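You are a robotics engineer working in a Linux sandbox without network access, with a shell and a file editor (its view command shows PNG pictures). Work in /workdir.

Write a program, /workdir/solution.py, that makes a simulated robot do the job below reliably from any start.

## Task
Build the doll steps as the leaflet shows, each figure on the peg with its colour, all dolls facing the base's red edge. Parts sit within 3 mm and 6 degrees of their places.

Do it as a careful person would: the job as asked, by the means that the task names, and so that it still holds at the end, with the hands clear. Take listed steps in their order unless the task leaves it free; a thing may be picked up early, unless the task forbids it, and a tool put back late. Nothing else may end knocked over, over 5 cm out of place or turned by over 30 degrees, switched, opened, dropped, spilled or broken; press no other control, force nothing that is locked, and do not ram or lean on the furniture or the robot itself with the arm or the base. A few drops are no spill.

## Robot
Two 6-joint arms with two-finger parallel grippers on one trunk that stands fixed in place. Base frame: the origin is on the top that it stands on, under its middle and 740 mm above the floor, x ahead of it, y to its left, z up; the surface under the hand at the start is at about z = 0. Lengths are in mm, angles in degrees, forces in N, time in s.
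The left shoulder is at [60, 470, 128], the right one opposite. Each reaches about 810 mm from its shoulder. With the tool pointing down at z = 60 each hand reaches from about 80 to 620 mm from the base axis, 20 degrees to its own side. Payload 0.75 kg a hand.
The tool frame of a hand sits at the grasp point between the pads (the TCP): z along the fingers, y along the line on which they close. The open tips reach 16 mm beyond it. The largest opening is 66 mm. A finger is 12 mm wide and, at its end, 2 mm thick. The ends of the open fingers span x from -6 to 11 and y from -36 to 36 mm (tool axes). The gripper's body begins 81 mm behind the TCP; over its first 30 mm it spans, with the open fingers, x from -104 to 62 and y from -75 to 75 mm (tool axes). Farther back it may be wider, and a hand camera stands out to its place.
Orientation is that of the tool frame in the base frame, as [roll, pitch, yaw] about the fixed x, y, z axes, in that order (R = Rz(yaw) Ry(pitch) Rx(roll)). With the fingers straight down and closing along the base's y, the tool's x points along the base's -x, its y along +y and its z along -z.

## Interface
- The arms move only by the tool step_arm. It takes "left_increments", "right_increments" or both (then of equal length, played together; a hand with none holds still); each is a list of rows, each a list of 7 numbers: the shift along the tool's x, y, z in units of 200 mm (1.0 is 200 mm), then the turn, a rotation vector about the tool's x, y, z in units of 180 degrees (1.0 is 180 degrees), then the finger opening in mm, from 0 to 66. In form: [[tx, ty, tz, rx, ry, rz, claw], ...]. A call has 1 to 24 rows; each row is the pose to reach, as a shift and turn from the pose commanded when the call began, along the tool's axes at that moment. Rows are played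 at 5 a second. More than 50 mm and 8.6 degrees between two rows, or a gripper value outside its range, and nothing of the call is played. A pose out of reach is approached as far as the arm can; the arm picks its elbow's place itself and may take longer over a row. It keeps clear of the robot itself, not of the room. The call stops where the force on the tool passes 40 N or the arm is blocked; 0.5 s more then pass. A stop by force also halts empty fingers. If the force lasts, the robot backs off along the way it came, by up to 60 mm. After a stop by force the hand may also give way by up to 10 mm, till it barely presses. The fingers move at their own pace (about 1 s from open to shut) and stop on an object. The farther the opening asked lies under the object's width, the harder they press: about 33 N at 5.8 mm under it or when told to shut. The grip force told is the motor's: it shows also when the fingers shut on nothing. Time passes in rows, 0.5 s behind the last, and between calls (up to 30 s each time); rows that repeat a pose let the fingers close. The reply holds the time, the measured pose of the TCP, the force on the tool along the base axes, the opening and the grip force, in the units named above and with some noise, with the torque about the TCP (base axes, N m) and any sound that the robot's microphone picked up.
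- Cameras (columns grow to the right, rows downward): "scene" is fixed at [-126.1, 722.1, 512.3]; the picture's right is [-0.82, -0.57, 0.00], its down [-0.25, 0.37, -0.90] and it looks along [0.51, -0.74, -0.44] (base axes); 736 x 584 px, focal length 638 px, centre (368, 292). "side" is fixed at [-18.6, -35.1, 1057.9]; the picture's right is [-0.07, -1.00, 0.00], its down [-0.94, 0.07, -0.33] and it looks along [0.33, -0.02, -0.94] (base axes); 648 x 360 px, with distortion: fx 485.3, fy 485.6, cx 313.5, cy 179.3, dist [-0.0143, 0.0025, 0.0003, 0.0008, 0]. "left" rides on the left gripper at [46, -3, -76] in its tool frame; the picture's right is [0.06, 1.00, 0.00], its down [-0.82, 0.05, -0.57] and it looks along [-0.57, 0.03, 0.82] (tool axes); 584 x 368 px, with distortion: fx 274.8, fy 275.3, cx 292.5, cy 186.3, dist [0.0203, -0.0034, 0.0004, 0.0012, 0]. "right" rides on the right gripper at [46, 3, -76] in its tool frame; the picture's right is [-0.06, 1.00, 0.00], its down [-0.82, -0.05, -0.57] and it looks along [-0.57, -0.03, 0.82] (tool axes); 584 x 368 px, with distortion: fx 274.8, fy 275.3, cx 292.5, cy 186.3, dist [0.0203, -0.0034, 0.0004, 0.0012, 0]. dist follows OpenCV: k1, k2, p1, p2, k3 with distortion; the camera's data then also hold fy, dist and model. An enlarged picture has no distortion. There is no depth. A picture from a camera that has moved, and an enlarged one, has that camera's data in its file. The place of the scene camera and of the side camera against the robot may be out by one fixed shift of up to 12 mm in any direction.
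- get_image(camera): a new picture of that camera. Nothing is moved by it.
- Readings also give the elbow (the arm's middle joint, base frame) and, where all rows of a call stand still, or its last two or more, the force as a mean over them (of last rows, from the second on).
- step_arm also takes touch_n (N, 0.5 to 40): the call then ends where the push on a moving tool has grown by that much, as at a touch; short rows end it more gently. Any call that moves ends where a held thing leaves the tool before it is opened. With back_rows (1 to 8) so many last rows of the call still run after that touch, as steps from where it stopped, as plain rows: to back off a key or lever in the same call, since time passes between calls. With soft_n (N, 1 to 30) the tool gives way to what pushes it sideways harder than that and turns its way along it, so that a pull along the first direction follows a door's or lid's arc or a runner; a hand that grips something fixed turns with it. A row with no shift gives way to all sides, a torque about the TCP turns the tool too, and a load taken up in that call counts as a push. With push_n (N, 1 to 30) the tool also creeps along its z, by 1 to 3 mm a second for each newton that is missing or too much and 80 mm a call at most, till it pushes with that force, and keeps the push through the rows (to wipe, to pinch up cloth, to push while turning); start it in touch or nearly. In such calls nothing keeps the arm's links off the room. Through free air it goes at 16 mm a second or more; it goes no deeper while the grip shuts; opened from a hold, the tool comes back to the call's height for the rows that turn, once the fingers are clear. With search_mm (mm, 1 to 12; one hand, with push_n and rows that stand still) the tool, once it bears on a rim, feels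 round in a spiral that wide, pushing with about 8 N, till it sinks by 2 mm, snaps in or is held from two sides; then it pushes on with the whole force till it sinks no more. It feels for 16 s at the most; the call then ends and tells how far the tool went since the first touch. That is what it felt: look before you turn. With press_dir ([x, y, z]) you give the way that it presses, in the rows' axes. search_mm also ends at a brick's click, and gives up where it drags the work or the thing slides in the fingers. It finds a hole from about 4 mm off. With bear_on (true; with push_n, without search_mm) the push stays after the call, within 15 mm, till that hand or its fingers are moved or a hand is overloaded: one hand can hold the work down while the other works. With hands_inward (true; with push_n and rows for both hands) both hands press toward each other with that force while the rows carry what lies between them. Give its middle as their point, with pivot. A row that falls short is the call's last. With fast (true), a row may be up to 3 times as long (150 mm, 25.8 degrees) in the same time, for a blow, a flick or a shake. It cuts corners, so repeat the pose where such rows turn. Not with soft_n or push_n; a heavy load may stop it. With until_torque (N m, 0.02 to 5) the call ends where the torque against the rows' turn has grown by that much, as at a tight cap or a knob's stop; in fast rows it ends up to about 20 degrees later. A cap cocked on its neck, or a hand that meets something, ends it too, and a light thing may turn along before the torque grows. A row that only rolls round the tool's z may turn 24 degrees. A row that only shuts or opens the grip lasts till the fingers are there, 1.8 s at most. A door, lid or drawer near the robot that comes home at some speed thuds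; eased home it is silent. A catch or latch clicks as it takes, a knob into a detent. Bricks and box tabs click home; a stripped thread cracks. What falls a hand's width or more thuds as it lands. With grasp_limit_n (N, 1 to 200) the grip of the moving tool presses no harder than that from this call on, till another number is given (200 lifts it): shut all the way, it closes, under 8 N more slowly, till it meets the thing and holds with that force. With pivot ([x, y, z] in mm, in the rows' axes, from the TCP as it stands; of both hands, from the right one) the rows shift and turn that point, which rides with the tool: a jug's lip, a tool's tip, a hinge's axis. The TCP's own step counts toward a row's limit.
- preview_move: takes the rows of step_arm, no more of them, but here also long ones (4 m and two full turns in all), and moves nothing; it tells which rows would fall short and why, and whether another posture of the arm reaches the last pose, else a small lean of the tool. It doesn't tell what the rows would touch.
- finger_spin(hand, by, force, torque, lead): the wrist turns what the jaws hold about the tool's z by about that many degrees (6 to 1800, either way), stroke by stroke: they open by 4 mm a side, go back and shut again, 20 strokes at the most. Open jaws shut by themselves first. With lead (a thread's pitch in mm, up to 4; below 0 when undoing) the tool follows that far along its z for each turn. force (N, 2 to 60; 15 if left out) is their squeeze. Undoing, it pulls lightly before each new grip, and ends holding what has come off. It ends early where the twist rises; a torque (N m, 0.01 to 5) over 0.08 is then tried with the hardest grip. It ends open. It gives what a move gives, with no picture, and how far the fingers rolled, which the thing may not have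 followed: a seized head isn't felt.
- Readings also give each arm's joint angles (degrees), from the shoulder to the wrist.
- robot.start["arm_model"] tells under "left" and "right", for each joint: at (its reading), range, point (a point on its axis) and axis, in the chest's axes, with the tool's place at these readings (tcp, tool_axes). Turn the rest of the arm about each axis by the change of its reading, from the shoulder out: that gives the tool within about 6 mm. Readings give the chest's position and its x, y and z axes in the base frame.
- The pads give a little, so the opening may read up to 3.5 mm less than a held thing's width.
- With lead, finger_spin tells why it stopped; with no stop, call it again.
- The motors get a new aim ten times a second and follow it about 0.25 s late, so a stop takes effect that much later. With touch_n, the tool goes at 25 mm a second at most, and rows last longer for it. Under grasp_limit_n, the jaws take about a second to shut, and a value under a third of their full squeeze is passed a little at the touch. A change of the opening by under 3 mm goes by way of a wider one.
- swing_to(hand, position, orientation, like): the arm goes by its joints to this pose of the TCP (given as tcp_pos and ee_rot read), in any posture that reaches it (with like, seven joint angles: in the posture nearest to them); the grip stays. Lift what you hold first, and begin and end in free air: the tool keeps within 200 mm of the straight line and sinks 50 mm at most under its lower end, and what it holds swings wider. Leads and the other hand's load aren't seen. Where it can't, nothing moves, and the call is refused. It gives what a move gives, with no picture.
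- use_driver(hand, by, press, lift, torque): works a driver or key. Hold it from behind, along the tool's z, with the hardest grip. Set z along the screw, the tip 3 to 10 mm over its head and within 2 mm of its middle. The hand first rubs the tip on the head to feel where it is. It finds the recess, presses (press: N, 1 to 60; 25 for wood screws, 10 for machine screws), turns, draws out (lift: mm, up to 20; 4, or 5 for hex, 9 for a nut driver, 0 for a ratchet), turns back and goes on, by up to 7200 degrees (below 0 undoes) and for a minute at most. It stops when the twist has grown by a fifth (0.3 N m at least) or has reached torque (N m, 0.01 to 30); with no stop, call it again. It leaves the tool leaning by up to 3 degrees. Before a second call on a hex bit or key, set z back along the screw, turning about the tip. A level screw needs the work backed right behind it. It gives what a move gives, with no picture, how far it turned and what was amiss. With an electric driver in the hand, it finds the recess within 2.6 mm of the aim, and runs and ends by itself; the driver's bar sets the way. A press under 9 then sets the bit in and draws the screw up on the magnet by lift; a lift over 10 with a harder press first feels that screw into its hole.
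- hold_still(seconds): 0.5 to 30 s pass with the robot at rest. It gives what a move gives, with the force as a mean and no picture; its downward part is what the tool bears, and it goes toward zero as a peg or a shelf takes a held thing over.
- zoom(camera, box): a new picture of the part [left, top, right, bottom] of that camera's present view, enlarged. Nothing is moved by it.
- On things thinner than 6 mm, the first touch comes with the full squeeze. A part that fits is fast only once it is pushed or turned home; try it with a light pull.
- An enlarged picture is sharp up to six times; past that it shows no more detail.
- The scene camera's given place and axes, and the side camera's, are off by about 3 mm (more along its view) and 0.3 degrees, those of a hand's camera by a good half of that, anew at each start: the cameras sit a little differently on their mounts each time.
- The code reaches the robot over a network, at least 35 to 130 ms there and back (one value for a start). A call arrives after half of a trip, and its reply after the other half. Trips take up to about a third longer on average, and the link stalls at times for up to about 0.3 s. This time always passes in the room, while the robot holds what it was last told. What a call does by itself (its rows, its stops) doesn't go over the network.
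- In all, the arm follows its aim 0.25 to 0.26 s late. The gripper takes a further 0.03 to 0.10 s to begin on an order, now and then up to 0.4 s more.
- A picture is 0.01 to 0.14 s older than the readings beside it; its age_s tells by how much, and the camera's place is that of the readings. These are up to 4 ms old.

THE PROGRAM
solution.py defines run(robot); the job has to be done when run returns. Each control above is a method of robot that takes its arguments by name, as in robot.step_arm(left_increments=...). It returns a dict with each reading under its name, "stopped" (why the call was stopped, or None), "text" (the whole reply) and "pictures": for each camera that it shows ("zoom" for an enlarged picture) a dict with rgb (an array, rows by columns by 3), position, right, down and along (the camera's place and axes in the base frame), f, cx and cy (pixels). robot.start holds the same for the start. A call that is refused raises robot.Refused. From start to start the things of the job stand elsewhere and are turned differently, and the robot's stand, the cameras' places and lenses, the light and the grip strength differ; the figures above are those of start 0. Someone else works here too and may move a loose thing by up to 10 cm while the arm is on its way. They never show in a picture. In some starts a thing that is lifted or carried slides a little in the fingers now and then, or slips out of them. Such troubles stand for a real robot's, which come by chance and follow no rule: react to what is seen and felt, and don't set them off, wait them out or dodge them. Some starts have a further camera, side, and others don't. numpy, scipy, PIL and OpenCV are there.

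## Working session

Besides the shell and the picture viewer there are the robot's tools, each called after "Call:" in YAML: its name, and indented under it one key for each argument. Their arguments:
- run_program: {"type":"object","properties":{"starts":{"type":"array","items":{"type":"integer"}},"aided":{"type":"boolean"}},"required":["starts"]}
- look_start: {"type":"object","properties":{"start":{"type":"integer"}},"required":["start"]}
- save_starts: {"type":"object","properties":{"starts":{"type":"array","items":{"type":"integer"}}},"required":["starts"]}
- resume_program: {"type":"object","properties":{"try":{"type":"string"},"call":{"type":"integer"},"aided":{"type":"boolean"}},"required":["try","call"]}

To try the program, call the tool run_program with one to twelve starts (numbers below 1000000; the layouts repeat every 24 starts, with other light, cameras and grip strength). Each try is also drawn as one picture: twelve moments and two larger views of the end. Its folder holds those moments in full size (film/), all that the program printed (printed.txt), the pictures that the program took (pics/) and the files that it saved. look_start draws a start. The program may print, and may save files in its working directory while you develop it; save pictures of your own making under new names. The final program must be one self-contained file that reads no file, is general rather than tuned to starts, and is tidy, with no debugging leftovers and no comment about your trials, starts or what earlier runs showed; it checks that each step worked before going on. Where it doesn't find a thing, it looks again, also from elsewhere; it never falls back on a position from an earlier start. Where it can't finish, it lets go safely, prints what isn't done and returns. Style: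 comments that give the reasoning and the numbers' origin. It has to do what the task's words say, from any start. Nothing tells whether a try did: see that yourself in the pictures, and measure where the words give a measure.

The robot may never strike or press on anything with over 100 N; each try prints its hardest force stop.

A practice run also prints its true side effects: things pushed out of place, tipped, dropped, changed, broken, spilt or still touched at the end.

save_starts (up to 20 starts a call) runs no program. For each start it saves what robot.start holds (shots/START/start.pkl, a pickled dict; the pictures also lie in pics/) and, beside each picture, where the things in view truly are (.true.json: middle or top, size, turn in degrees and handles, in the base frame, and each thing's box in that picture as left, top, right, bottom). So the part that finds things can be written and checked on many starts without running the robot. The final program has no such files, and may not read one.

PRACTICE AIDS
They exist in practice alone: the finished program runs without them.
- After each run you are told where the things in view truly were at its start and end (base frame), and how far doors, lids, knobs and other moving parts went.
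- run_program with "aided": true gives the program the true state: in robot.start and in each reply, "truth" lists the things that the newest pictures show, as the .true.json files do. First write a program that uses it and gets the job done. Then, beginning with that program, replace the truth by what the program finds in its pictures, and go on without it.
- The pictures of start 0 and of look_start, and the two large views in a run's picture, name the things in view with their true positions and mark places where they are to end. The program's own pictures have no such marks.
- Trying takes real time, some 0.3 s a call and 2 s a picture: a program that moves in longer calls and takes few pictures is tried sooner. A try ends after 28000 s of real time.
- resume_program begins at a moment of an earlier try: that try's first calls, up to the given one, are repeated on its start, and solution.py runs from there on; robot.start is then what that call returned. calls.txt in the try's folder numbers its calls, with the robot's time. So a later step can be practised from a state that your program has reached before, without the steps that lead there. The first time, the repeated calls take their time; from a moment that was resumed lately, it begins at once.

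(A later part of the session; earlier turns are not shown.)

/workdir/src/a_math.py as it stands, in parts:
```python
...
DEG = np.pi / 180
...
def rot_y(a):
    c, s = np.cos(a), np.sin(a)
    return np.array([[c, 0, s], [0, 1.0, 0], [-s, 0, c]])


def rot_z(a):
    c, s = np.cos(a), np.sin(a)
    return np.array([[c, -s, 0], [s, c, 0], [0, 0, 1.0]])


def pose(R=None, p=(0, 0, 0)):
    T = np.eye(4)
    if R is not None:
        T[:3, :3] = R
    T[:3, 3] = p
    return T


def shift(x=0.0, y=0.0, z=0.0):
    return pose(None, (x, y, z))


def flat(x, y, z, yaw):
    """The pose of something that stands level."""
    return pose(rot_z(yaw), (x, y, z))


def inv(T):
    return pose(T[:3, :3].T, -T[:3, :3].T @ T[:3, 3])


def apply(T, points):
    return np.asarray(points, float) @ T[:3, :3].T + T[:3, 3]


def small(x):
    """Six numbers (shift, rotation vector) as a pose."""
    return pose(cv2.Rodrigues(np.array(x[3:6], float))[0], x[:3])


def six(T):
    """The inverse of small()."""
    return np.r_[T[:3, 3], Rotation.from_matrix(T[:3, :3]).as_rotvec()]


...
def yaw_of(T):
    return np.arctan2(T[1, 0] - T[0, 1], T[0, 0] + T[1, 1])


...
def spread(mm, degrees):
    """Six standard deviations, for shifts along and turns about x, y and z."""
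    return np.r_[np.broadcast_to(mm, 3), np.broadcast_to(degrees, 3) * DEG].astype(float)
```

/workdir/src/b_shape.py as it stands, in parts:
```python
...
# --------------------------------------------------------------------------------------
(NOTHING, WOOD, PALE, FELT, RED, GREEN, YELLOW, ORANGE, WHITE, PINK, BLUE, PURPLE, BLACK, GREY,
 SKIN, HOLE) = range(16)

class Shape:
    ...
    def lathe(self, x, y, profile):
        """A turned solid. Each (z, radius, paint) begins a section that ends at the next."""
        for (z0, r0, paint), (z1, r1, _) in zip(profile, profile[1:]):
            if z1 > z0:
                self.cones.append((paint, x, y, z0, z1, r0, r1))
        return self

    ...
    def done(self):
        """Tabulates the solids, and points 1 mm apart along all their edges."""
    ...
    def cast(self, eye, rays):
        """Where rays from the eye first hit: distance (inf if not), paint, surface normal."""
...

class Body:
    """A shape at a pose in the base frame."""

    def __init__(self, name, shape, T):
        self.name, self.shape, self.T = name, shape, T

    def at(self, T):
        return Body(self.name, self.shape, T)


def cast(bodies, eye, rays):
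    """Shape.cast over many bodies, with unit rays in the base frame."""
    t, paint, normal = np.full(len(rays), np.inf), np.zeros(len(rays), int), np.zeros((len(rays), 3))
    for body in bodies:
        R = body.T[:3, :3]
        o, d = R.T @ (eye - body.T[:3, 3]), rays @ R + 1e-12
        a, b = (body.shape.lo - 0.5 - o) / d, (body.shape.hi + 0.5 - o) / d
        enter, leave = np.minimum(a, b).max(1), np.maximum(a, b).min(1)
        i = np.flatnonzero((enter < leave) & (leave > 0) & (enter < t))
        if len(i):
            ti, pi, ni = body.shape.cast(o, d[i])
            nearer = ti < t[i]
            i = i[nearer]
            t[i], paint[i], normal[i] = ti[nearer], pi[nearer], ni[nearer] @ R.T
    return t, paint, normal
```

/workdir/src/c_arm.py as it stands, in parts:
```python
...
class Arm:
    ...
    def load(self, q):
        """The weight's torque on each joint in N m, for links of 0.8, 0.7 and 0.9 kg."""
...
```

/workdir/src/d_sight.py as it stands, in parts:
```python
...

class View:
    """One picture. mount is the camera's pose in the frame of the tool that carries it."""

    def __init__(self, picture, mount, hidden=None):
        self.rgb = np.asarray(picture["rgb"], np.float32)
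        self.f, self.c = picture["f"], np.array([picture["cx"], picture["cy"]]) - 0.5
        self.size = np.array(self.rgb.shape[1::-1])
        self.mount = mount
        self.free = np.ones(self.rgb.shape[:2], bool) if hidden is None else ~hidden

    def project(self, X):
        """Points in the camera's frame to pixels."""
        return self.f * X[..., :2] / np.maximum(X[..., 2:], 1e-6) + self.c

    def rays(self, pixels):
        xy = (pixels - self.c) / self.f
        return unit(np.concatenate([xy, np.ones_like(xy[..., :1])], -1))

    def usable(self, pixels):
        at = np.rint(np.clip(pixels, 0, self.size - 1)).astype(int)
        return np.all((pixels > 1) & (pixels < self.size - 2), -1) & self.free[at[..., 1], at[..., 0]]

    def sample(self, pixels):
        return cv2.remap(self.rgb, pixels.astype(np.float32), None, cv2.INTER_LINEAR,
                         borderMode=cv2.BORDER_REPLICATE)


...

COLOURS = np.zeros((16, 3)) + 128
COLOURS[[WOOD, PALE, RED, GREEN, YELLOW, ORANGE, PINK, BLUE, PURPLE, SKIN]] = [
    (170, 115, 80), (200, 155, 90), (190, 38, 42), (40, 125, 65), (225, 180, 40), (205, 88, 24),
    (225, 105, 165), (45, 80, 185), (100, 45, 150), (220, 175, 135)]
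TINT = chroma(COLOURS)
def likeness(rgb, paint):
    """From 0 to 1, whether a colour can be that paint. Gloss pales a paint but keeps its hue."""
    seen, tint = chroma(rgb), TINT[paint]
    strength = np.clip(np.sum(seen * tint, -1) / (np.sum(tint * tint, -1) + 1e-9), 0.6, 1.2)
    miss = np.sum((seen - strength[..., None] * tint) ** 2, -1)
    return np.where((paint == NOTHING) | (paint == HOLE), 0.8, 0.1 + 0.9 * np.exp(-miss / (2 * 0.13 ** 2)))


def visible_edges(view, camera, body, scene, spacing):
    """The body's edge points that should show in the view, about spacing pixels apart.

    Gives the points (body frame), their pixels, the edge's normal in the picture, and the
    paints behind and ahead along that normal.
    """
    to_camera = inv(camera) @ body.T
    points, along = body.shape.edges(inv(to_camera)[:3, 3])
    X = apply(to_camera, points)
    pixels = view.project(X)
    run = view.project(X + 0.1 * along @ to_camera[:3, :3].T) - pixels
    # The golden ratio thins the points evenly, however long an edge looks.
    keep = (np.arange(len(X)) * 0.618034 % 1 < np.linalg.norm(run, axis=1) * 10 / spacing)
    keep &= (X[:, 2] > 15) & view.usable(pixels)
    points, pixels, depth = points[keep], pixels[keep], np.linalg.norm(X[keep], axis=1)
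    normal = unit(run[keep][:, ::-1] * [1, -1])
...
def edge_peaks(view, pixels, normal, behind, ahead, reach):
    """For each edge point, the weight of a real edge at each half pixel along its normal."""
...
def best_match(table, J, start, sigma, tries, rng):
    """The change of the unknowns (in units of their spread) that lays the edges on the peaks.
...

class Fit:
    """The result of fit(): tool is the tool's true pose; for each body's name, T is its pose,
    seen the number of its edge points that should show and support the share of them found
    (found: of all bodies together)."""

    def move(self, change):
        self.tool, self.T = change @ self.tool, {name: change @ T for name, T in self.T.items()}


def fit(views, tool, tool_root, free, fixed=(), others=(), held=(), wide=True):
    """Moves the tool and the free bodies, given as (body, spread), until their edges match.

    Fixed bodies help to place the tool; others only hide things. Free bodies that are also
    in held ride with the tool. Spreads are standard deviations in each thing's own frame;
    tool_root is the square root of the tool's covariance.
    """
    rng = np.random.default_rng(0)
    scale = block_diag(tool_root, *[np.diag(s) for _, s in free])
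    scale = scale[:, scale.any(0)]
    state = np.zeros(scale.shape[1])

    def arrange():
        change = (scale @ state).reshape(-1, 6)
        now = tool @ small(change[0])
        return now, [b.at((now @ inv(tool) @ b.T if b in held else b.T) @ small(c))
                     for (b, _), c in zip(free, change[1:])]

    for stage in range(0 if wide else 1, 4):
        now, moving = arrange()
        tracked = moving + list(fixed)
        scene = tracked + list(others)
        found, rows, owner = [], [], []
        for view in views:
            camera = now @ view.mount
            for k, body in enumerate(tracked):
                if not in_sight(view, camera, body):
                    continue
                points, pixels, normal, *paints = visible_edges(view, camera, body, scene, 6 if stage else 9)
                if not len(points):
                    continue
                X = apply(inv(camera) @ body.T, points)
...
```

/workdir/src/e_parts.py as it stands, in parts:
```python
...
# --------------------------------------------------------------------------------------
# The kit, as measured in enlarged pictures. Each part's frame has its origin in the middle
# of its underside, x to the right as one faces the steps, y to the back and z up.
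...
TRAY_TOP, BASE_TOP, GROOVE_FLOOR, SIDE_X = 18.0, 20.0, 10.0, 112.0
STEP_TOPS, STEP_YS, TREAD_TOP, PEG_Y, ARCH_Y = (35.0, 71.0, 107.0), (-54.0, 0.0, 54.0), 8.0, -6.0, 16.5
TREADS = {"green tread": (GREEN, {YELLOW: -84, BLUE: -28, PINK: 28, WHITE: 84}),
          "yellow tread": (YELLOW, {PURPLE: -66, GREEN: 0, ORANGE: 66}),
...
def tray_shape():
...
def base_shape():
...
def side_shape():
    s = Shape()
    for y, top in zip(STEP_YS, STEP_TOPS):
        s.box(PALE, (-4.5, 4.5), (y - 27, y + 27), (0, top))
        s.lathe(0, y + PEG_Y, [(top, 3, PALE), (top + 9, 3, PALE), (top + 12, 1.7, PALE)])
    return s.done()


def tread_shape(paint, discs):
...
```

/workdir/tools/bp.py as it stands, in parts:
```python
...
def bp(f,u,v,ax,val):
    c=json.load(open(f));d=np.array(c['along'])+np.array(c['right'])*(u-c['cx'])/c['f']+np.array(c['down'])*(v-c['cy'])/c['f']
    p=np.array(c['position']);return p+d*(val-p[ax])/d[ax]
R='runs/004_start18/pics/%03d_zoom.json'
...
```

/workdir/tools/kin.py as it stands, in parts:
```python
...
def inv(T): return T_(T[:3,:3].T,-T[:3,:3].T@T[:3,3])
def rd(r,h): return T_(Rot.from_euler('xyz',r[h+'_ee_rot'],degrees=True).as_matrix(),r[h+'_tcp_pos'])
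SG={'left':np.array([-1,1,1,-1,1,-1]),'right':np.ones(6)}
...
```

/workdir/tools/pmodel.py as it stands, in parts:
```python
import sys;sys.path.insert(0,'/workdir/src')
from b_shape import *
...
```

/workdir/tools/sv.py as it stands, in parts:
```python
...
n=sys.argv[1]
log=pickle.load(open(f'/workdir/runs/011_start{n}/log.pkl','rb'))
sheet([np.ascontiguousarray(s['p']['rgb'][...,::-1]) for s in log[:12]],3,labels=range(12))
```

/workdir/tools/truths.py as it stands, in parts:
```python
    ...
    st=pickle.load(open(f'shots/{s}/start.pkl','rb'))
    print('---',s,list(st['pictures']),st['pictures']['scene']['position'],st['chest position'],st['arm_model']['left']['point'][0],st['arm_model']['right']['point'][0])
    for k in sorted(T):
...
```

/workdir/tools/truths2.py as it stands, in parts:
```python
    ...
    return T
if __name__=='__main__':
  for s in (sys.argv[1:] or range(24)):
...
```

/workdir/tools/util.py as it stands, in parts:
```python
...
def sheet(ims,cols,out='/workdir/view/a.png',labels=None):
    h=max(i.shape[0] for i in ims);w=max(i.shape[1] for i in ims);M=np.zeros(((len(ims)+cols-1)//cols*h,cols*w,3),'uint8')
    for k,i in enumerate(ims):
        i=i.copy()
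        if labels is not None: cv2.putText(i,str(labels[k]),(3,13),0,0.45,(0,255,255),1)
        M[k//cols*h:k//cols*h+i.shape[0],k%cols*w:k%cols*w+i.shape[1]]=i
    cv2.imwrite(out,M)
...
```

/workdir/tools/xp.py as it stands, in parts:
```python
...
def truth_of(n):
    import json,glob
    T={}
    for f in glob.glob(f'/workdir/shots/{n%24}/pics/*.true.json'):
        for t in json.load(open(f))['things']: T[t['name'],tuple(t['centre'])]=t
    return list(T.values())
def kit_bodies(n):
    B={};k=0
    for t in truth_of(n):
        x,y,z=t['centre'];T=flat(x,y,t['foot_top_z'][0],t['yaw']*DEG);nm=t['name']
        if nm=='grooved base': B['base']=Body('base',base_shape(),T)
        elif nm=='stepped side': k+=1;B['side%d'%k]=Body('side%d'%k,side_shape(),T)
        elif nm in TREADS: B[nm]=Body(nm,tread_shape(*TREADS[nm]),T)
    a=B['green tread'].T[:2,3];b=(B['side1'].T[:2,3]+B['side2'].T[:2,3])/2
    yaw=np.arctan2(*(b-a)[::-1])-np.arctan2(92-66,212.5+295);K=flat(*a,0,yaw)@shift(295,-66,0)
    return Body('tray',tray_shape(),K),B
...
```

View /workdir/view/a.png

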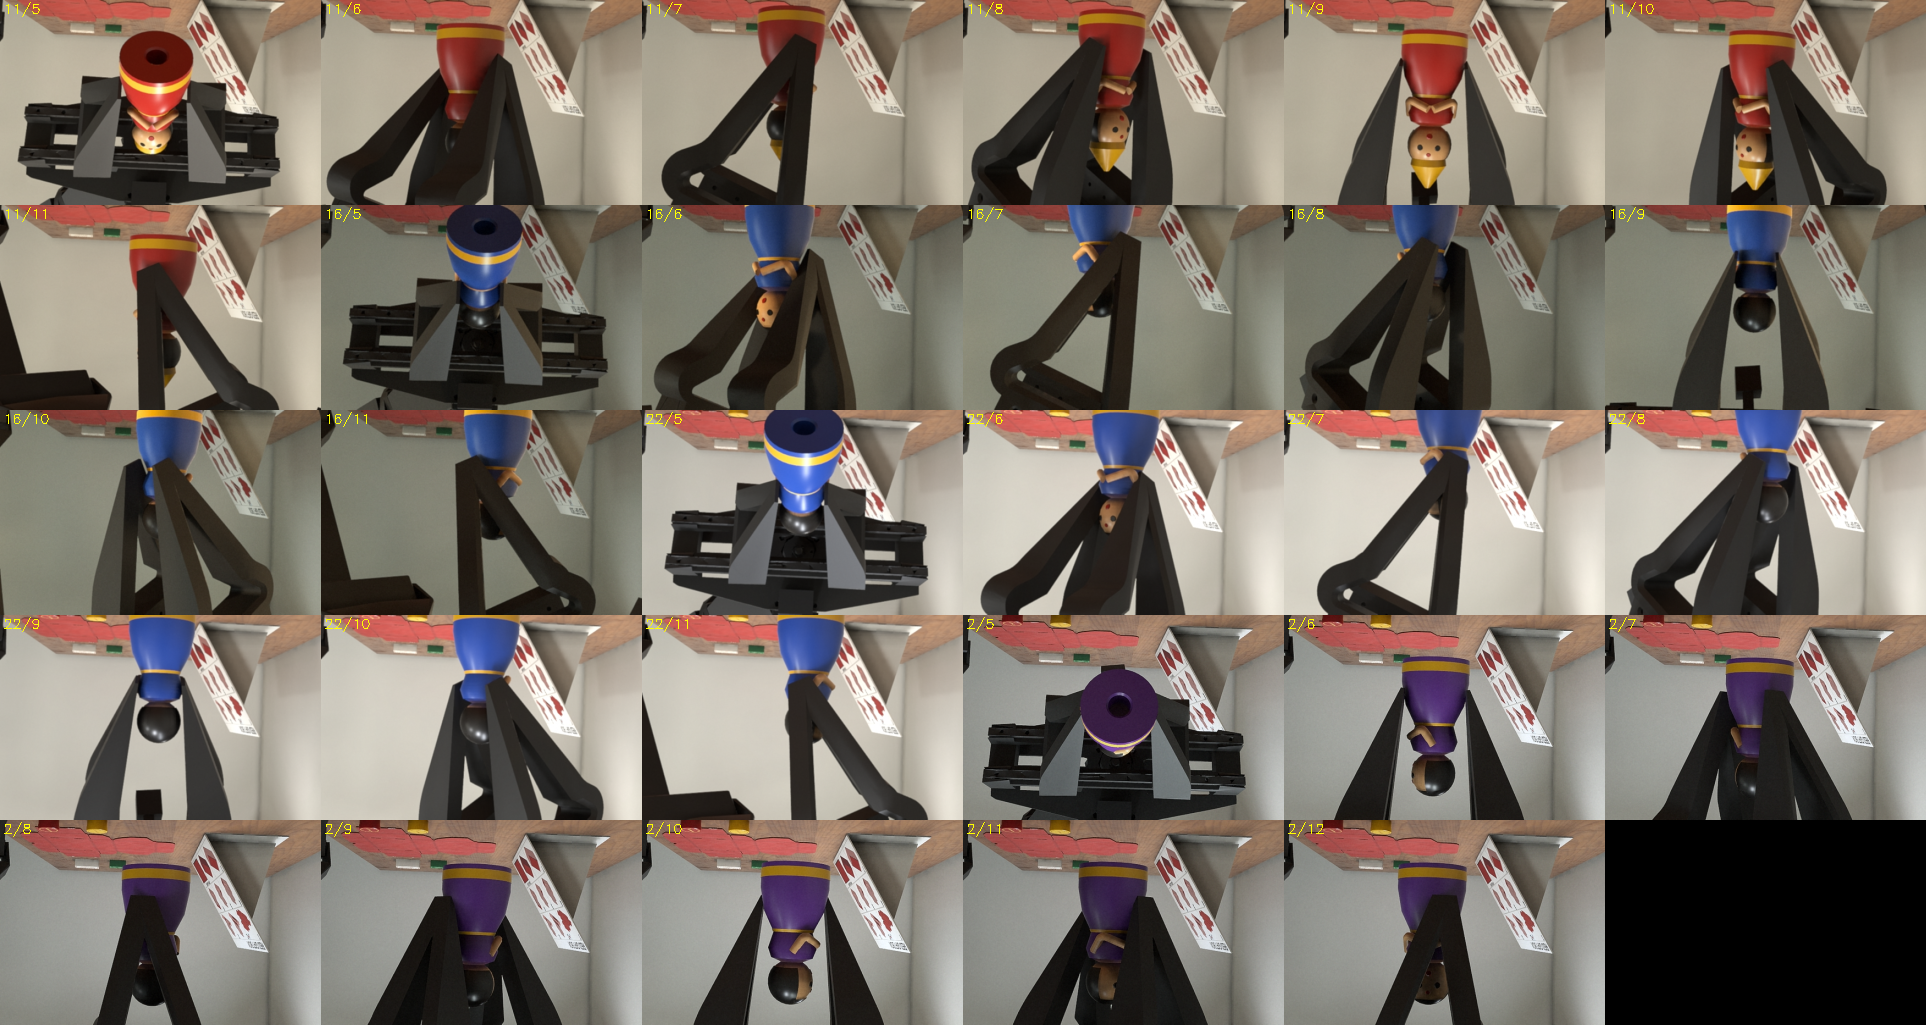

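```bash
cd /workdir/tools; cat > sv3.py <<'E'
from util import *
ims=[]
for n,i,c in((2,6,(290,200)),(2,10,(290,200)),(11,9,(292,200))):
    s=pickle.load(open(f'/workdir/runs/010_start{n}/log.pkl','rb'))[i]
    I=s['p']['rgb'][::-1,::-1][30:330,200:400].astype(float)
    I=(255*(I/255)**.7).astype('uint8')
    ims.append(cv2.resize(np.ascontiguousarray(I[...,::-1]),None,fx=2.6,fy=2.6,interpolation=cv2.INTER_CUBIC))
sheet(ims,3)
E
python3 sv3.py
```

```text
(no output)
```

View /workdir/view/a.png

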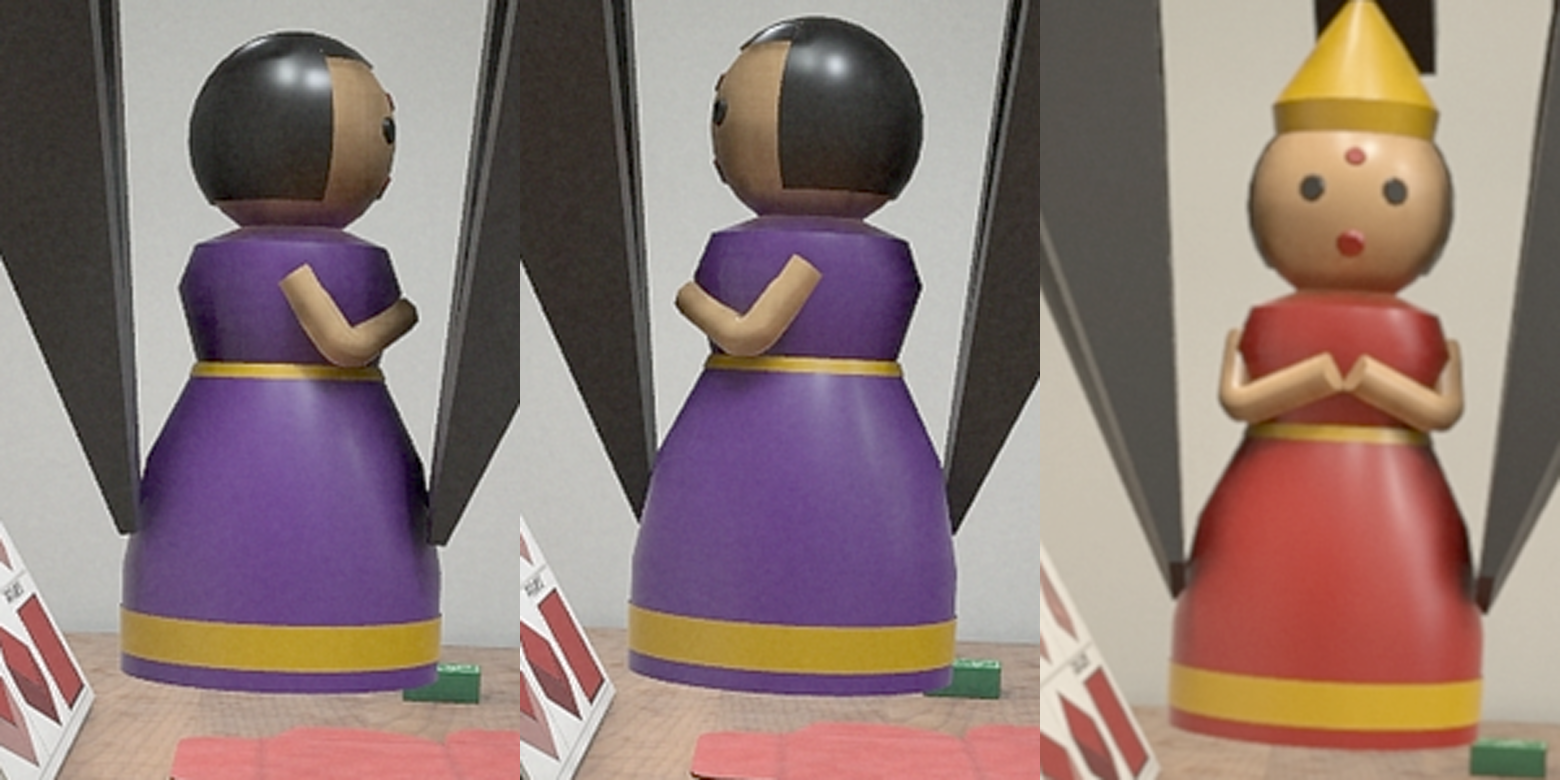

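```bash
cd /workdir; cp -r src src_old; python3 - <<'E'
import re
s=open('src/b_shape.py').read()
s=s.replace('''(NOTHING, WOOD, PALE, FELT, RED, GREEN, YELLOW, ORANGE, WHITE, PINK, BLUE, PURPLE, BLACK, GREY,
 SKIN, HOLE) = range(16)''','''(NOTHING, WOOD, PALE, FELT, RED, GREEN, YELLOW, ORANGE, WHITE, PINK, BLUE, PURPLE, BLACK, GREY,
 SKIN, BROWN, HEAD, HOLE) = range(18)''')
a=s.index('class Body:');b=s.index('def cast(bodies')
s=s[:a]+'''class Body:
    """A shape that rides on its parent; local is its pose in the parent's frame."""

    def __init__(self, name, shape, local, parent=None):
        self.name, self.shape, self.local, self.parent = name, shape, local, parent

    @property
    def T(self):
        return self.local if self.parent is None else self.parent.T @ self.local

    def put(self, T, parent):
        self.local, self.parent = inv(parent.T) @ T, parent

    def rides_on(self, other):
        return self is other or (self.parent is not None and self.parent.rides_on(other))

    def doubt(self, frame, mm, degrees):
        """The square root of a pose covariance, from spreads along and about the frame's axes."""
        T = inv(self.T) @ frame
        R = T[:3, :3]
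        return np.block([[R, np.cross(T[:3, 3], R.T).T], [np.zeros((3, 3)), R]]) * spread(mm, degrees)

    def level_doubt(self, mm, degrees, sink=0.0, lean=0.0):
        """doubt() for a thing that may have slid and turned on what it rests on."""
        return self.doubt(shift(*apply(self.T, self.shape.centre)), (mm, mm, sink), (lean, lean, degrees))


'''+s[b:]
s=s.replace('''        R = body.T[:3, :3]
        o, d = R.T @ (eye - body.T[:3, 3]), rays @ R + 1e-12''','''        T = body.T
        R = T[:3, :3]
        o, d = R.T @ (eye - T[:3, 3]), rays @ R + 1e-12''')
open('src/b_shape.py','w').write(s)

s=open('src/d_sight.py').read()
a=s.index('class Fit:')
s=s[:a]+'''class Fit:
    """How well the pictures bore the model out: for each body, seen is the number of its edge
    points that should show and support the share of them found."""

    def __init__(self, tracked, owner, near, state, root, covariance):
        self.seen = {b: int(np.sum(owner == k)) for k, b in enumerate(tracked)}
        self.support = {b: np.sum(near[owner == k] > 0.15) / max(self.seen[b], 1) for k, b in enumerate(tracked)}
        self.found = np.sum(near > 0.15) / (len(near) + 10)
        self.score = np.log1p(near / 0.15).sum() - state @ state
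        self.change = (root @ state).reshape(-1, 6)
        self.covariance = root @ covariance @ root.T

    def shows(self, body, points=20, share=0.55):
        return self.seen.get(body, 0) >= points and self.support[body] >= share


def fit(views, free, tracked, scene, wide=True):
    """Moves the free bodies, and all that rides on them, till the tracked ones' edges match.

    free gives each body's doubt(); the hands that carry the cameras may be among them.
    The scene holds whatever can hide an edge.
    """
    rng = np.random.default_rng(0)
    start = [b.local for b in free]
    root = block_diag(*free.values())
    root = root[:, root.any(0)]
    state = np.zeros(root.shape[1])
    for stage in range(0 if wide else 1, 4):
        found, rows, owner = [], [], []
        for view in views:
            camera = view.camera
            for k, body in enumerate(tracked):
                if not in_sight(view, body):
                    continue
                points, pixels, normal, *paints = visible_edges(view, body, scene, 6 if stage else 9)
                if not len(points):
                    continue
                X = apply(inv(camera) @ body.T, points)
                pull = np.c_[normal, -np.sum(normal * X[:, :2], 1) / X[:, 2]] * view.f / X[:, 2:]
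                J = np.zeros((len(X), len(root)))
                for n, node in enumerate(free):
                    sign = body.rides_on(node) - view.hand.rides_on(node)
                    if sign:
                        to_node = inv(node.T) @ camera
                        g = pull @ to_node[:3, :3].T
                        J[:, 6 * n:6 * n + 6] = sign * np.c_[g, np.cross(apply(to_node, X), g)]
                found.append((view, pixels, normal, *paints))
                rows.append(J @ root)
                owner += [k] * len(X)
        near, H = np.zeros(0), np.eye(len(state))
        if not found:
            break
        J = np.vstack(rows)
        doubt = np.percentile(np.linalg.norm(J, axis=1), 85)
        reach = int(np.clip(2.5 * doubt, 5, 70)) if stage == 0 else (int(np.clip(doubt, 5, 9)), 4, 3)[stage - 1]
        table = np.concatenate([edge_peaks(*f, reach) for f in found], 1)
        blurs = [b for b in (12, 7, 4, 2.4, 1.4, 0.8) if b <= max(reach / 3, 0.8)]
        step, H, near = best_match(table, J, state, blurs, (48, 1, 1, 1)[stage], rng)
        state += step
        for body, local, change in zip(free, start, (root @ state).reshape(-1, 6)):
            body.local = local @ small(change)
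    return Fit(tracked, np.array(owner, int), near, state, root, np.linalg.inv(H))


def in_sight(view, body):
    X = apply(inv(view.camera) @ body.T, body.shape.centre)
    margin = body.shape.radius * 1.6
    return np.all((X[:2] > -view.c / view.f * X[2] - margin)
                  & (X[:2] < (view.size - view.c) / view.f * X[2] + margin))
'''
s=s.replace('def visible_edges(view, camera, body, scene, spacing):','def visible_edges(view, body, scene, spacing):')
s=s.replace('''    to_camera = inv(camera) @ body.T
    points, along''','''    camera = view.camera
    to_camera = inv(camera) @ body.T
    points, along''')
a=s.index('class View:');b=s.index('    def project')
s=s[:a]+'''class View:
    """One picture. mount is the camera's pose on the hand, a Body, that carries it."""

    def __init__(self, picture, hand, mount):
        self.rgb = np.asarray(picture["rgb"], np.float32)
        self.f, self.c = picture["f"], np.array([picture["cx"], picture["cy"]]) - 0.5
        self.size = np.array(self.rgb.shape[1::-1])
        self.hand, self.mount = hand, mount
        self.free = np.ones(self.rgb.shape[:2], bool)

    @property
    def camera(self):
        return self.hand.T @ self.mount

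    def hide(self, points):
        """Leaves the outline of these points (camera frame) out of every search."""
        outline = np.clip(self.project(points), -5000, 5000)
        mask = self.free.astype(np.uint8)
        cv2.fillConvexPoly(mask, cv2.convexHull(np.rint(outline).astype(np.int32)), 0)
        self.free = mask > 0

'''+s[b:]
s=s.replace("COLOURS = np.zeros((16, 3)) + 128","COLOURS = np.zeros((18, 3)) + 128")
s=s.replace("BLUE, PURPLE, SKIN]] = [","BLUE, PURPLE, SKIN, BROWN]] = [").replace("(220, 175, 135)]","(220, 175, 135), (110, 65, 35)]")
s=s.replace("np.where((paint == NOTHING) | (paint == HOLE), 0.8","np.where((paint == NOTHING) | (paint >= HEAD), 0.8")
open('src/d_sight.py','w').write(s)

s=open('src/e_parts.py').read()
s+='''

def doll_shape(paint):
    hem = {YELLOW: RED, WHITE: RED, ORANGE: GREEN}.get(paint, YELLOW)
    body = [(0, 14.8, paint), (1.5, 15, hem), (5.5, 15, paint), (10, 14.6, paint), (20, 12.3, paint),
            (28, 9, hem), (29.3, 8.7, paint), (30, 8.5, paint), (36, 9.8, paint), (40, 8.7, paint)]
    head = [(HEAD_Z + 9.6 * np.sin(a), 9.6 * np.cos(a), HEAD) for a in np.array([-62, -40, -14, 14, 42, 66, 88]) * DEG]
    if paint in (RED, BLACK):
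        head[4:] = [(56.5, 7.3, YELLOW), (59, 7.8, YELLOW), (69, 0.7, YELLOW)]
    return Shape().lathe(0, 0, body + head).done()


def pot_shape():
    return Shape().lathe(0, 0, [
        (0, 12, GREY), (6, 14.5, GREY), (12, 16.7, RED), (16, 17, GREY), (19, 16.3, GREY), (26, 13, GREY),
        (29.5, 8, GREY), (33.5, 11.7, GREY), (33.5, 9.5, GREEN), (40, 12, GREEN), (46, 13, GREEN),
        (46, 9.3, BROWN), (51, 7.8, BROWN), (60, 1, BROWN)]).done()


def arch_shape():
    s = Shape()
    for x in (-SIDE_X, SIDE_X):
        s.box(ORANGE, (x - 10.5, x + 10.5), (-6.5, 6.5), (0, 10))
        s.box(ORANGE, (x - 9, x + 9), (-4, 4), (10, 29.5))
        s.lathe(x, 0, [(-7, 2, PALE), (-5, 3, PALE), (0, 3, PALE)])
    a = np.linspace(0, np.pi, 25)
    line = np.c_[SIDE_X * np.cos(a), 0 * a, 29.5 + 64 * np.sin(a)]
    for p, q in zip(line, line[1:]):
        half = np.linalg.norm(q - p) / 2 + 0.3
        s.box(ORANGE, (-9, 9), (-4, 4), (-half, half), pose(rot_y(np.arctan2(*(q - p)[::2])), (p + q) / 2))
    return s.done()
'''
s=s.replace('''TREADS = {''','''HEAD_Z = 50.0
TREADS = {''')
open('src/e_parts.py','w').write(s)
E
cat > src/c_arm.py <<'E'
from b_shape import *

# --------------------------------------------------------------------------------------
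# The arms. Link lengths and joint ranges are those of robot.start["arm_model"]; the
# ranges are drawn in by a few degrees, so that the soft joints never lean on a stop.
# --------------------------------------------------------------------------------------
UPPER, BEND, FORE, HAND = np.hypot(300, 59.55), np.arctan2(59.55, 300), 300.0, 199.7
LOWEST = np.array([-170, -100, 22, -170, 12, -170]) * DEG
HIGHEST = np.array([170, 67, 165, 170, 123, 170]) * DEG
OPEN = 66.0
# What may be wrong between the readings and the camera: six joint zeros, the camera's
# seat, the joints' give under their load (per N m), and the seat of the whole arm.
ARM_SPREAD = np.r_[np.full(6, 3 * DEG), spread(1.5, 0.2), np.array([0, 0.3, 0.5, 1, 1, 1]) * DEG,
                   spread(1.5, 0.2)]
# A joint comes to rest at its aim plus its sag, and short of that by its friction.
SAG = np.array([0, 0.75, 0.85, 0, 0, 0]) * DEG
FRICTION = np.array([0.15, 0.7, 0.6, 0.35, 0.35, 0.35]) * DEG
# The hand as balls (x, y, z, radius) in the tool frame; a finger's y counts from its pad.
FINGER = np.array([(x, r, z, r) for z, r, xs in (
    (14.5, 1.5, (-2, 3, 8)), (8, 2.7, (-3.5, 3, 9.5)), (-1, 4.5, (-4.5, 3, 10.5)), (-13, 6.7, (-6, 12)),
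    (-27, 9.5, (-8.5, 14.5)), (-45, 12.5, (-12, 18)), (-65, 12.5, (-9, 15))) for x in xs])
PALM = np.array([(x, y, -91, 17) for x in (-9, 19) for y in (-61, -37, -12, 12, 37, 61)]
                + [(50, 0, -86, 17)] + [(x, 0, -124, 29) for x in (-40, -65, -91)]
                + [(0, 0, z, 42) for z in (-135, -170, -205)], float)


class Trouble(Exception):
    """A step did not go as planned; the caller looks again and tries anew."""


def read_pose(reply, name):
    turn = Rotation.from_euler("xyz", reply[name + "_ee_rot"], degrees=True)
    return pose(turn.as_matrix(), reply[name + "_tcp_pos"])


def hand_balls(width):
    finger = FINGER + [0, width / 2, 0, 0]
    return np.vstack([finger, finger * [1, -1, 1, 1], PALM])


class Arm:
    """One arm. q holds the joints as read and aim the joints as last commanded.

    hand is the tool frame as a Body: where the readings put it once the arm's errors are
    allowed for, corrected by rest, what the latest picture showed beyond that.
    """

    def __init__(self, robot, name):
        self.robot, self.name = robot, name
        self.shoulder = np.array([60, 470.0 if name == "left" else -470.0, 128])
        self.errors, self.rest = np.zeros(len(ARM_SPREAD)), np.eye(4)
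        self.lag = np.array([SAG + FRICTION, SAG - FRICTION])
        self.hand, self.held, self.grip = Body(name, None, np.eye(4)), None, OPEN
        self.take(robot.start)
        self.aim = self.q

    def take(self, reply):
        self.reading = read_pose(reply, self.name)
        self.q = self.joints(self.reading)
        self.width = reply[self.name + "_grip_width"]
        self.force = np.array(reply[self.name + "_contact_force"])
        self.hand.local = self.tool(self.q)
        return reply

    def links(self, q):
        """The frames of the upper arm at the shoulder, the forearm at the elbow, and the tool."""
        waist = rot_z(q[0])
        upper = pose(waist @ rot_y(q[1] + BEND), self.shoulder)
        fore = pose(waist @ rot_y(q[1] + q[2]), self.shoulder + UPPER * upper[:3, 2])
        R = fore[:3, :3] @ rot_z(q[3]) @ rot_y(q[4]) @ rot_z(q[5])
        return upper, fore, pose(R, fore[:3, 3] + FORE * fore[:3, 2] + HAND * R[:, 2])

    def joints(self, T):
        """The joints that read as this pose, elbow up; out of reach, the arm is stretched."""
        w = T[:3, 3] - HAND * T[:3, 2] - self.shoulder
        bend = np.arccos(np.clip((w @ w - UPPER ** 2 - FORE ** 2) / (2 * UPPER * FORE), -1, 1))
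        lean = np.arctan2(np.hypot(w[0], w[1]), w[2]) - np.arctan2(FORE * np.sin(bend), UPPER + FORE * np.cos(bend))
        waist = np.arctan2(w[1], w[0])
        M = (rot_z(waist) @ rot_y(lean + bend)).T @ T[:3, :3]
        return np.array([waist, lean - BEND, bend + BEND, np.arctan2(M[1, 2], M[0, 2]),
                         np.arccos(np.clip(M[2, 2], -1, 1)), np.arctan2(M[2, 1], -M[2, 0])])

    def load(self, q):
        """The weight's torque on each joint in N m, for links of 0.8, 0.7 and 0.9 kg."""
        upper, fore, tool = self.links(q)
        elbow, wrist = fore[:3, 3], tool[:3, 3] - HAND * tool[:3, 2]
        hand = 0.9 * (tool[:3, :3] @ [-8, 0, 75.0])
        at_elbow = hand + 1.25 * (wrist - elbow)
        at_shoulder = at_elbow + 2.0 * (elbow - self.shoulder)
        pitch = fore[:3, :3] @ rot_z(q[3])[:, 1]
        pairs = ((upper[:, 1], at_shoulder), (fore[:, 1], at_elbow), (fore[:, 2], hand), (pitch, hand),
                 (tool[:, 2], hand))
        return 9.81e-3 * np.array([0] + [axis[1] * m[0] - axis[0] * m[1] for axis, m in pairs])

    def seat(self, errors):
        return shift(*self.shoulder) @ small(errors[18:24]) @ shift(*-self.shoulder)

    def true(self, q, errors):
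        """Where the fingers are at these readings, if the arm has these errors."""
        return self.seat(errors) @ self.links(q + errors[:6] + errors[12:18] * self.load(q))[2]

    def tool(self, q):
        return self.true(q, self.errors) @ self.rest

    def solve(self, T, spare=0.0):
        """The readings that put the fingers at T; None unless each joint has spare degrees left."""
        e = self.errors
        real = self.joints(inv(self.seat(e)) @ T @ inv(self.rest))
        q = real - e[:6]
        if np.any(q < LOWEST - 0.1) or np.any(q > HIGHEST + 0.1) or real[2] < BEND + 5 * DEG:
            return None
        for _ in range(2):
            q = real - e[:6] - e[12:18] * self.load(q)
        return q if np.all((q > LOWEST + spare * DEG) & (q < HIGHEST - spare * DEG)) else None

    def balls(self, q, width):
        """Balls (x, y, z, radius) round the hand, the forearm and the upper arm."""
        upper, fore, _ = self.links(q + self.errors[:6])
        hand = hand_balls(width)
        along = np.array([[0, 0, z] for z in (50, 100, 150, 200, 250, 300)])
        links = np.vstack([apply(fore, along - [0, 0, 50]), apply(upper, along[2:])])
        return np.vstack([np.c_[apply(self.tool(q), hand[:, :3]), hand[:, 3]], np.c_[links, np.full(10, 42)]])

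    def play(self, aims, grip=None):
        """Sends joint aims as rows of poses, each relative to the command before the call."""
        self.grip = self.grip if grip is None else float(np.clip(grip, 0, OPEN))
        for first in range(0, len(aims), 24):
            origin, part = inv(self.links(self.aim)[2]), aims[first:first + 24]
            rows = [[*(six(origin @ self.links(q)[2]) / np.repeat([200, np.pi], 3)).tolist(), self.grip]
                    for q in part]
            reply = self.take(self.robot.step_arm(**{self.name + "_increments": rows}))
            self.aim = part[-1]
            if reply["stopped"]:
                self.sync()
                raise Trouble(f"the {self.name} arm stopped: {reply['stopped']}")

    def sync(self):
        """After a stop the robot's command is unknown; a swing to where the arm is sets it anew."""
        self.aim = self.q - SAG
        T = self.links(self.aim)[2]
        self.take(self.robot.swing_to(
            hand=self.name, position=T[:3, 3].tolist(),
            orientation=Rotation.from_matrix(T[:3, :3]).as_euler("xyz", degrees=True).tolist()))

    def follow(self, path, grip=None, learn=0.0):
        """Takes the joints through these readings, aiming past each by its sag and friction.

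        A joint that is to stay is aimed at the middle of its friction, so that it sticks.
        learn is the share of the final miss that goes into the lags; in contact it must be 0.
        """
        aims, way = [], np.zeros(6)
        for last, q in zip([self.q, *path], path):
            way = np.where(abs(q - last) > 0.002 * DEG, np.sign(q - last), way)
            aims.append(q - self.lag.mean(0) + way * (self.lag[0] - self.lag[1]) / 2)
        self.play(aims, grip)
        miss = np.clip(self.q - path[-1], -0.5 * DEG, 0.5 * DEG)
        self.lag += learn * miss * np.array([way < 0, way > 0])
E
cat > src/f_eyes.py <<'E'
from e_parts import *
from c_arm import *

WHOLE = (0, 0, 584, 368)


def camera_pose(picture):
    u, _, v = np.linalg.svd(np.array([picture["right"], picture["down"], picture["along"]]).T)
    return pose(u @ v, picture["position"])


class Eyes:
    """The two hand cameras, and what their pictures have told about the arms' errors.

    The readings are up to 6 degrees off, but mostly by fixed amounts per joint. A Kalman
    filter learns these, with the tray's place, from every picture that shows the tray.
    """

    def __init__(self, robot, arms, tray):
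        self.robot, self.arms, self.tray = robot, arms, tray
        self.mount = {a: inv(a.reading) @ camera_pose(robot.start["pictures"][a.name]) for a in arms}
        self.gain = {a: np.ones(3, np.float32) for a in arms}
        self.state = np.zeros(51)
        self.doubt = np.diag(np.r_[ARM_SPREAD, ARM_SPREAD, 30, 30, 4 * DEG] ** 2)

    def snap(self, arm, around=None):
        """A picture of the whole view or of the part round some points; zoom undoes the lens."""
        box = np.array(WHOLE, float)
        if around is not None:
            X = apply(inv(arm.hand.T @ self.mount[arm]), around)
            pixels = np.clip(278 * X[:, :2] / np.maximum(X[:, 2:], 1) + box[2:] / 2, 0, box[2:])
            # Pictures are sharp up to six times; more than four adds little but lag to the fit.
            half = box[2:] / 2 * np.clip(max(np.ptp(pixels, axis=0) / box[2:]), 0.25, 1)
            middle = np.clip((pixels.min(0) + pixels.max(0)) / 2, half, box[2:] - half)
            box = np.clip(np.r_[middle - half, middle + half], 0, np.tile(box[2:], 2))
        return self.view(arm, self.robot.zoom(camera=arm.name, box=box.tolist())["pictures"]["zoom"])

    def view(self, arm, picture):
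        view = View(picture, arm.hand, small(arm.errors[6:12]) @ self.mount[arm])
        view.arm, view.q = arm, arm.q
        view.rgb *= self.gain[arm]
        # The hand's own fingers, 2 mm too large all round, and the other arm hide things.
        for k in (-1, 1):
            view.hide(apply(inv(view.mount), [(x, k * (arm.width / 2 + y), z) for x, y, z in (
                (11, -2, 18), (-5, -2, 18), (-15, -2, -55), (33, -2, -50), (11, 4, 18), (31, 25, -48),
                (-14, 25, -55))]))
        other = self.arms[arm is self.arms[0]]
        balls = other.balls(other.q, other.width)
        mask = view.free.astype(np.uint8)
        for X, radius in zip(apply(inv(view.camera), balls[:, :3]), balls[:, 3] + 3):
            if X[2] > radius and np.linalg.norm(X[:2]) < 1.5 * X[2] + 2 * radius:
                cv2.circle(mask, np.rint(view.project(X)).astype(int).tolist(),
                           int(view.f * radius * np.linalg.norm(X) / X[2] ** 2), 0, -1)
        view.free = mask > 0
        return view

    def predict(self, view, state):
        """For that state, the hand's pose that puts the camera right against the tray."""
        errors = state[:24] if view.arm is self.arms[0] else state[24:48]
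        camera = view.arm.true(view.q, errors) @ small(errors[6:12]) @ self.mount[view.arm]
        moved = flat(*(state[48:50] - self.state[48:50]), 0, state[50] - self.state[50])
        return self.tray.T @ inv(moved) @ inv(self.tray.T) @ camera @ inv(view.mount)

    def prior(self, view):
        """The hand's expected pose, how it depends on the state, and its covariance."""
        tool = self.predict(view, self.state)
        J = np.zeros((6, 51))
        first = 24 * self.arms.index(view.arm)
        for i in [*range(first, first + 24), 48, 49, 50]:
            J[:, i] = six(inv(tool) @ self.predict(view, self.state + 1e-5 * np.eye(51)[i])) / 1e-5
        # What the model leaves unexplained is about 1 mm and a quarter degree.
        doubt = J @ self.doubt @ J.T
        return tool, J, doubt + np.diag(spread(1.0, 0.25) ** 2 + 0.01 * np.diag(doubt))

    def learn(self, view, covariance):
        """Takes the fitted pose of the view's hand, with its covariance, into the filter."""
        tool, J, doubt = self.prior(view)
        gain = self.doubt @ J.T @ np.linalg.inv(doubt)
        step = gain @ six(inv(tool) @ view.hand.T)
        self.doubt = self.doubt + gain @ (covariance - doubt) @ gain.T
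        self.state = self.state + step
        self.arms[0].errors, self.arms[1].errors = self.state[:24], self.state[24:48]
        before, self.tray.local = self.tray.T, self.tray.T @ flat(step[48], step[49], 0, step[50])
        view.hand.local = self.tray.T @ inv(before) @ view.hand.T

    def locate(self, views, free, tracked, scene, wide=True, learn=True):
        """fit() with the hands free as well. Poses that the pictures don't bear out stay as they were."""
        hands = {v.hand: v for v in views}
        roots = {hand: np.linalg.cholesky(self.prior(v)[2]) for hand, v in hands.items()}
        before = {b: b.local for b in [*hands, *free]}
        result = fit(views, {**roots, **free}, tracked, scene, wide)
        for body, local in before.items():
            parts = [b for b in tracked if b.rides_on(body) or body in hands]
            if sum(result.seen[b] * (result.support[b] - 0.35) for b in parts) < 3:
                body.local = local
        if learn and len(hands) == 1 and result.found > 0.5 and result.shows(self.tray, 30, 0.4):
            self.learn(views[0], result.covariance[:6, :6])
        for arm in self.arms:
            if arm.hand in hands:
                arm.rest = inv(arm.true(arm.q, arm.errors)) @ arm.hand.T
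            else:
                arm.hand.local = arm.tool(arm.q)
        return result
E
cat > tools/util.py <<'E'
import sys,pickle,json,glob,time,os;sys.path[:0]=['/workdir/src','/workdir/tools']
from f_eyes import *
np.set_printoptions(precision=2,suppress=True,linewidth=220)
def bgr(v): return np.ascontiguousarray(np.clip(v.rgb if hasattr(v,'rgb') else v,0,255).astype('uint8')[...,::-1])
def overlay(view,bodies,sc=2,spacing=3,others=(),mask=False):
    I=bgr(view)
    if mask: I[~view.free]=I[~view.free]//2+np.uint8([60,0,60])
    I=cv2.resize(I,None,fx=sc,fy=sc,interpolation=cv2.INTER_CUBIC)
    for b in bodies:
        if not in_sight(view,b): continue
        px=visible_edges(view,b,list(bodies)+list(others),spacing)[1]
        for u in px: cv2.circle(I,tuple(np.rint(((u+.5)*sc-.5)*4).astype(int)),int(1.5*sc),(255,255,0),-1,cv2.LINE_AA,2)
    return I
def sheet(ims,cols,out='/workdir/view/a.png',labels=None):
    h=max(i.shape[0] for i in ims);w=max(i.shape[1] for i in ims);M=np.zeros(((len(ims)+cols-1)//cols*h,cols*w,3),'uint8')
    for k,i in enumerate(ims):
        i=i.copy()
        if labels is not None: cv2.putText(i,str(labels[k]),(3,13),0,0.45,(0,255,255),1)
        M[k//cols*h:k//cols*h+i.shape[0],k%cols*w:k%cols*w+i.shape[1]]=i
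    cv2.imwrite(out,M)
def truth_of(n):
    T={}
    for f in glob.glob(f'/workdir/shots/{n%24}/pics/*.true.json'):
        for t in json.load(open(f))['things']: T[t['name'],tuple(t['centre'])]=t
    return list(T.values())
def startno(): return int(os.getcwd().split('start')[-1].split('_')[0])
PN=dict(red=RED,green=GREEN,yellow=YELLOW,orange=ORANGE,white=WHITE,pink=PINK,blue=BLUE,purple=PURPLE,black=BLACK)
def true_bodies(n):
    "tray and dict of bodies from the saved truth (development only)"
    B={};k=0
    for t in truth_of(n):
        x,y,z=t['centre'];T=flat(x,y,t['foot_top_z'][0],t['yaw']*DEG);nm=t['name']
        if nm=='grooved base': B['base']=Body('base',base_shape(),T)
        elif nm=='stepped side': k+=1;B['side%d'%k]=Body('side%d'%k,side_shape(),T)
        elif nm in TREADS: B[nm]=Body(nm,tread_shape(*TREADS[nm]),T)
        elif 'doll' in nm or 'pot' in nm:
            sh=pot_shape() if 'pot' in nm else doll_shape(PN[nm.split()[0]])
            B[nm]=Body(nm,sh,T);B[nm].truth=t
    a=B['green tread'].T[:2,3];b=(B['side1'].T[:2,3]+B['side2'].T[:2,3])/2
    yaw=np.arctan2(*(b-a)[::-1])-np.arctan2(92-66,212.5+295);K=flat(*a,0,yaw)@shift(295,-66,0)
    tray=Body('tray',tray_shape(),K)
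    B['arch']=Body('arch',arch_shape(),K@shift(-295,145.3,29))
    for b in B.values(): b.put(b.T,tray)
    return tray,B
E
python3 - <<'E'
import sys;sys.path.insert(0,'/workdir/tools')
from util import *
for t in truth_of(8):
    if t['tilt'] or 'pink' in t['name']: print(t)
E
```

```text
{'name': 'blue doll', 'centre': [280.0, -460.0, 12.0], 'size': [30.0, 30.0, 59.0], 'yaw': -162.0, 'tilt': 98, 'foot_top_z': [-13.0, 37.0]}
{'name': 'pink doll', 'centre': [343.0, -323.0, 48.0], 'size': [30.0, 30.0, 59.0], 'yaw': 124.0, 'tilt': 0, 'foot_top_z': [18.0, 78.0]}
{'name': 'purple doll', 'centre': [569.0, -11.0, 12.0], 'size': [30.0, 30.0, 59.0], 'yaw': 78.0, 'tilt': 98, 'foot_top_z': [-10.0, 34.0], 'box': [165, 220, 196, 255]}
{'name': 'green doll', 'centre': [140.0, -26.0, 12.0], 'size': [30.0, 30.0, 59.0], 'yaw': -68.0, 'tilt': 98, 'foot_top_z': [-13.0, 37.0]}
```

```bash
cd /workdir/tools; cat > replay.py <<'E'
from util import *
STARTS=(24,26,29,31,32,37,38,45)
class Fake:
    def __init__(s,start): s.start=start
def load(n,tray=None):
    log=pickle.load(open(f'/workdir/runs/011_start{n}/log.pkl','rb'))
    rb=Fake(pickle.load(open(f'/workdir/runs/011_start{n}/start.pkl','rb')))
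    L,R=Arm(rb,'left'),Arm(rb,'right')
    return log,L,R,Eyes(rb,[L,R],tray)
def getview(E,s):
    L,R=E.arms;a,o=(L,R) if s['hand']=='left' else (R,L)
    a.q=s['q'];a.width=s['width'];a.rest=np.eye(4);o.rest=np.eye(4);o.q=o.joints(s['other']);o.width=66
    a.hand.local=a.tool(a.q);o.hand.local=o.tool(o.q)
    return E.view(a,s['p'])
def calibrated(n):
    tray,B=true_bodies(n);log,L,R,E=load(n,tray);V=[]
    kit=[b for b in B.values() if not hasattr(b,'truth')]
    for s in log[:12]:
        v=getview(E,s);t=time.time()
        f=E.locate([v],{b:b.level_doubt(1,.5) for b in kit},[tray]+kit,[tray]+kit)
        v.hand=Body('was',None,inv(tray.T)@v.hand.T,tray);v.found=f.found;v.t=time.time()-t;V.append(v)
    for v in V:
        v.hand.put(E.predict(v,E.state),tray)
        f=E.locate([v],{},[tray]+kit,[tray]+kit,learn=False);v.found2=f.found
    return tray,B,V,E,log
if __name__=='__main__':
    for n in STARTS:
        tray,B,V,E,log=calibrated(n)
        print(n,np.array([v.found for v in V]),np.array([v.found2 for v in V]),'%.2f'%np.mean([v.t for v in V]),tray.T[:2,3],yaw_of(tray.T)/DEG)
        if n==32: sheet([overlay(v,[tray]+[b for b in B.values() if not getattr(b,'truth',{}).get('tilt')],1,mask=True) for v in V],3,labels=range(12))
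E
python3 replay.py
```

```text
24 [0.73 0.89 0.82 0.8  0.73 0.88 0.84 0.86 0.88 0.87 0.82 0.84] [0.71 0.88 0.8  0.81 0.73 0.86 0.86 0.84 0.87 0.86 0.82 0.84] 0.12 [342.4    5.77] -89.82023848391958
26 [0.73 0.83 0.82 0.73 0.68 0.8  0.72 0.81 0.76 0.78 0.7  0.62] [0.74 0.77 0.76 0.78 0.68 0.76 0.71 0.8  0.76 0.78 0.7  0.71] 0.12 [340.19  65.32] -90.49610741984863
29 [0.83 0.9  0.84 0.85 0.83 0.85 0.83 0.83 0.8  0.88 0.86 0.83] [0.79 0.9  0.84 0.84 0.82 0.79 0.79 0.85 0.8  0.87 0.85 0.83] 0.12 [329.48  -2.36] -90.14806328212066
31 [0.83 0.92 0.89 0.84 0.86 0.82 0.77 0.87 0.92 0.88 0.87 0.83] [0.81 0.9  0.87 0.84 0.87 0.78 0.77 0.86 0.91 0.88 0.87 0.83] 0.11 [331.12   3.55] -89.40153393937872
32 [0.44 0.65 0.57 0.51 0.51 0.83 0.77 0.76 0.75 0.77 0.69 0.69] [0.43 0.65 0.56 0.52 0.53 0.74 0.74 0.76 0.76 0.77 0.69 0.69] 0.11 [328.06  24.83] -90.06704723640016
37 [0.51 0.72 0.75 0.69 0.7  0.51 0.47 0.46 0.46 0.49 0.44 0.38] [0.4  0.67 0.64 0.69 0.7  0.5  0.46 0.44 0.47 0.5  0.44 0.38] 0.13 [335.29 -53.87] -90.52804645884294
38 [0.66 0.89 0.83 0.77 0.78 0.75 0.75 0.8  0.75 0.77 0.73 0.69] [0.64 0.86 0.8  0.79 0.78 0.7  0.71 0.79 0.75 0.78 0.74 0.7 ] 0.11 [326.39  -3.64] -90.65849395027669
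45 [0.61 0.84 0.78 0.73 0.71 0.83 0.78 0.77 0.78 0.76 0.8  0.74] [0.64 0.83 0.76 0.73 0.69 0.78 0.79 0.76 0.8  0.76 0.8  0.75] 0.11 [332.     7.69] -91.47253931633145
```

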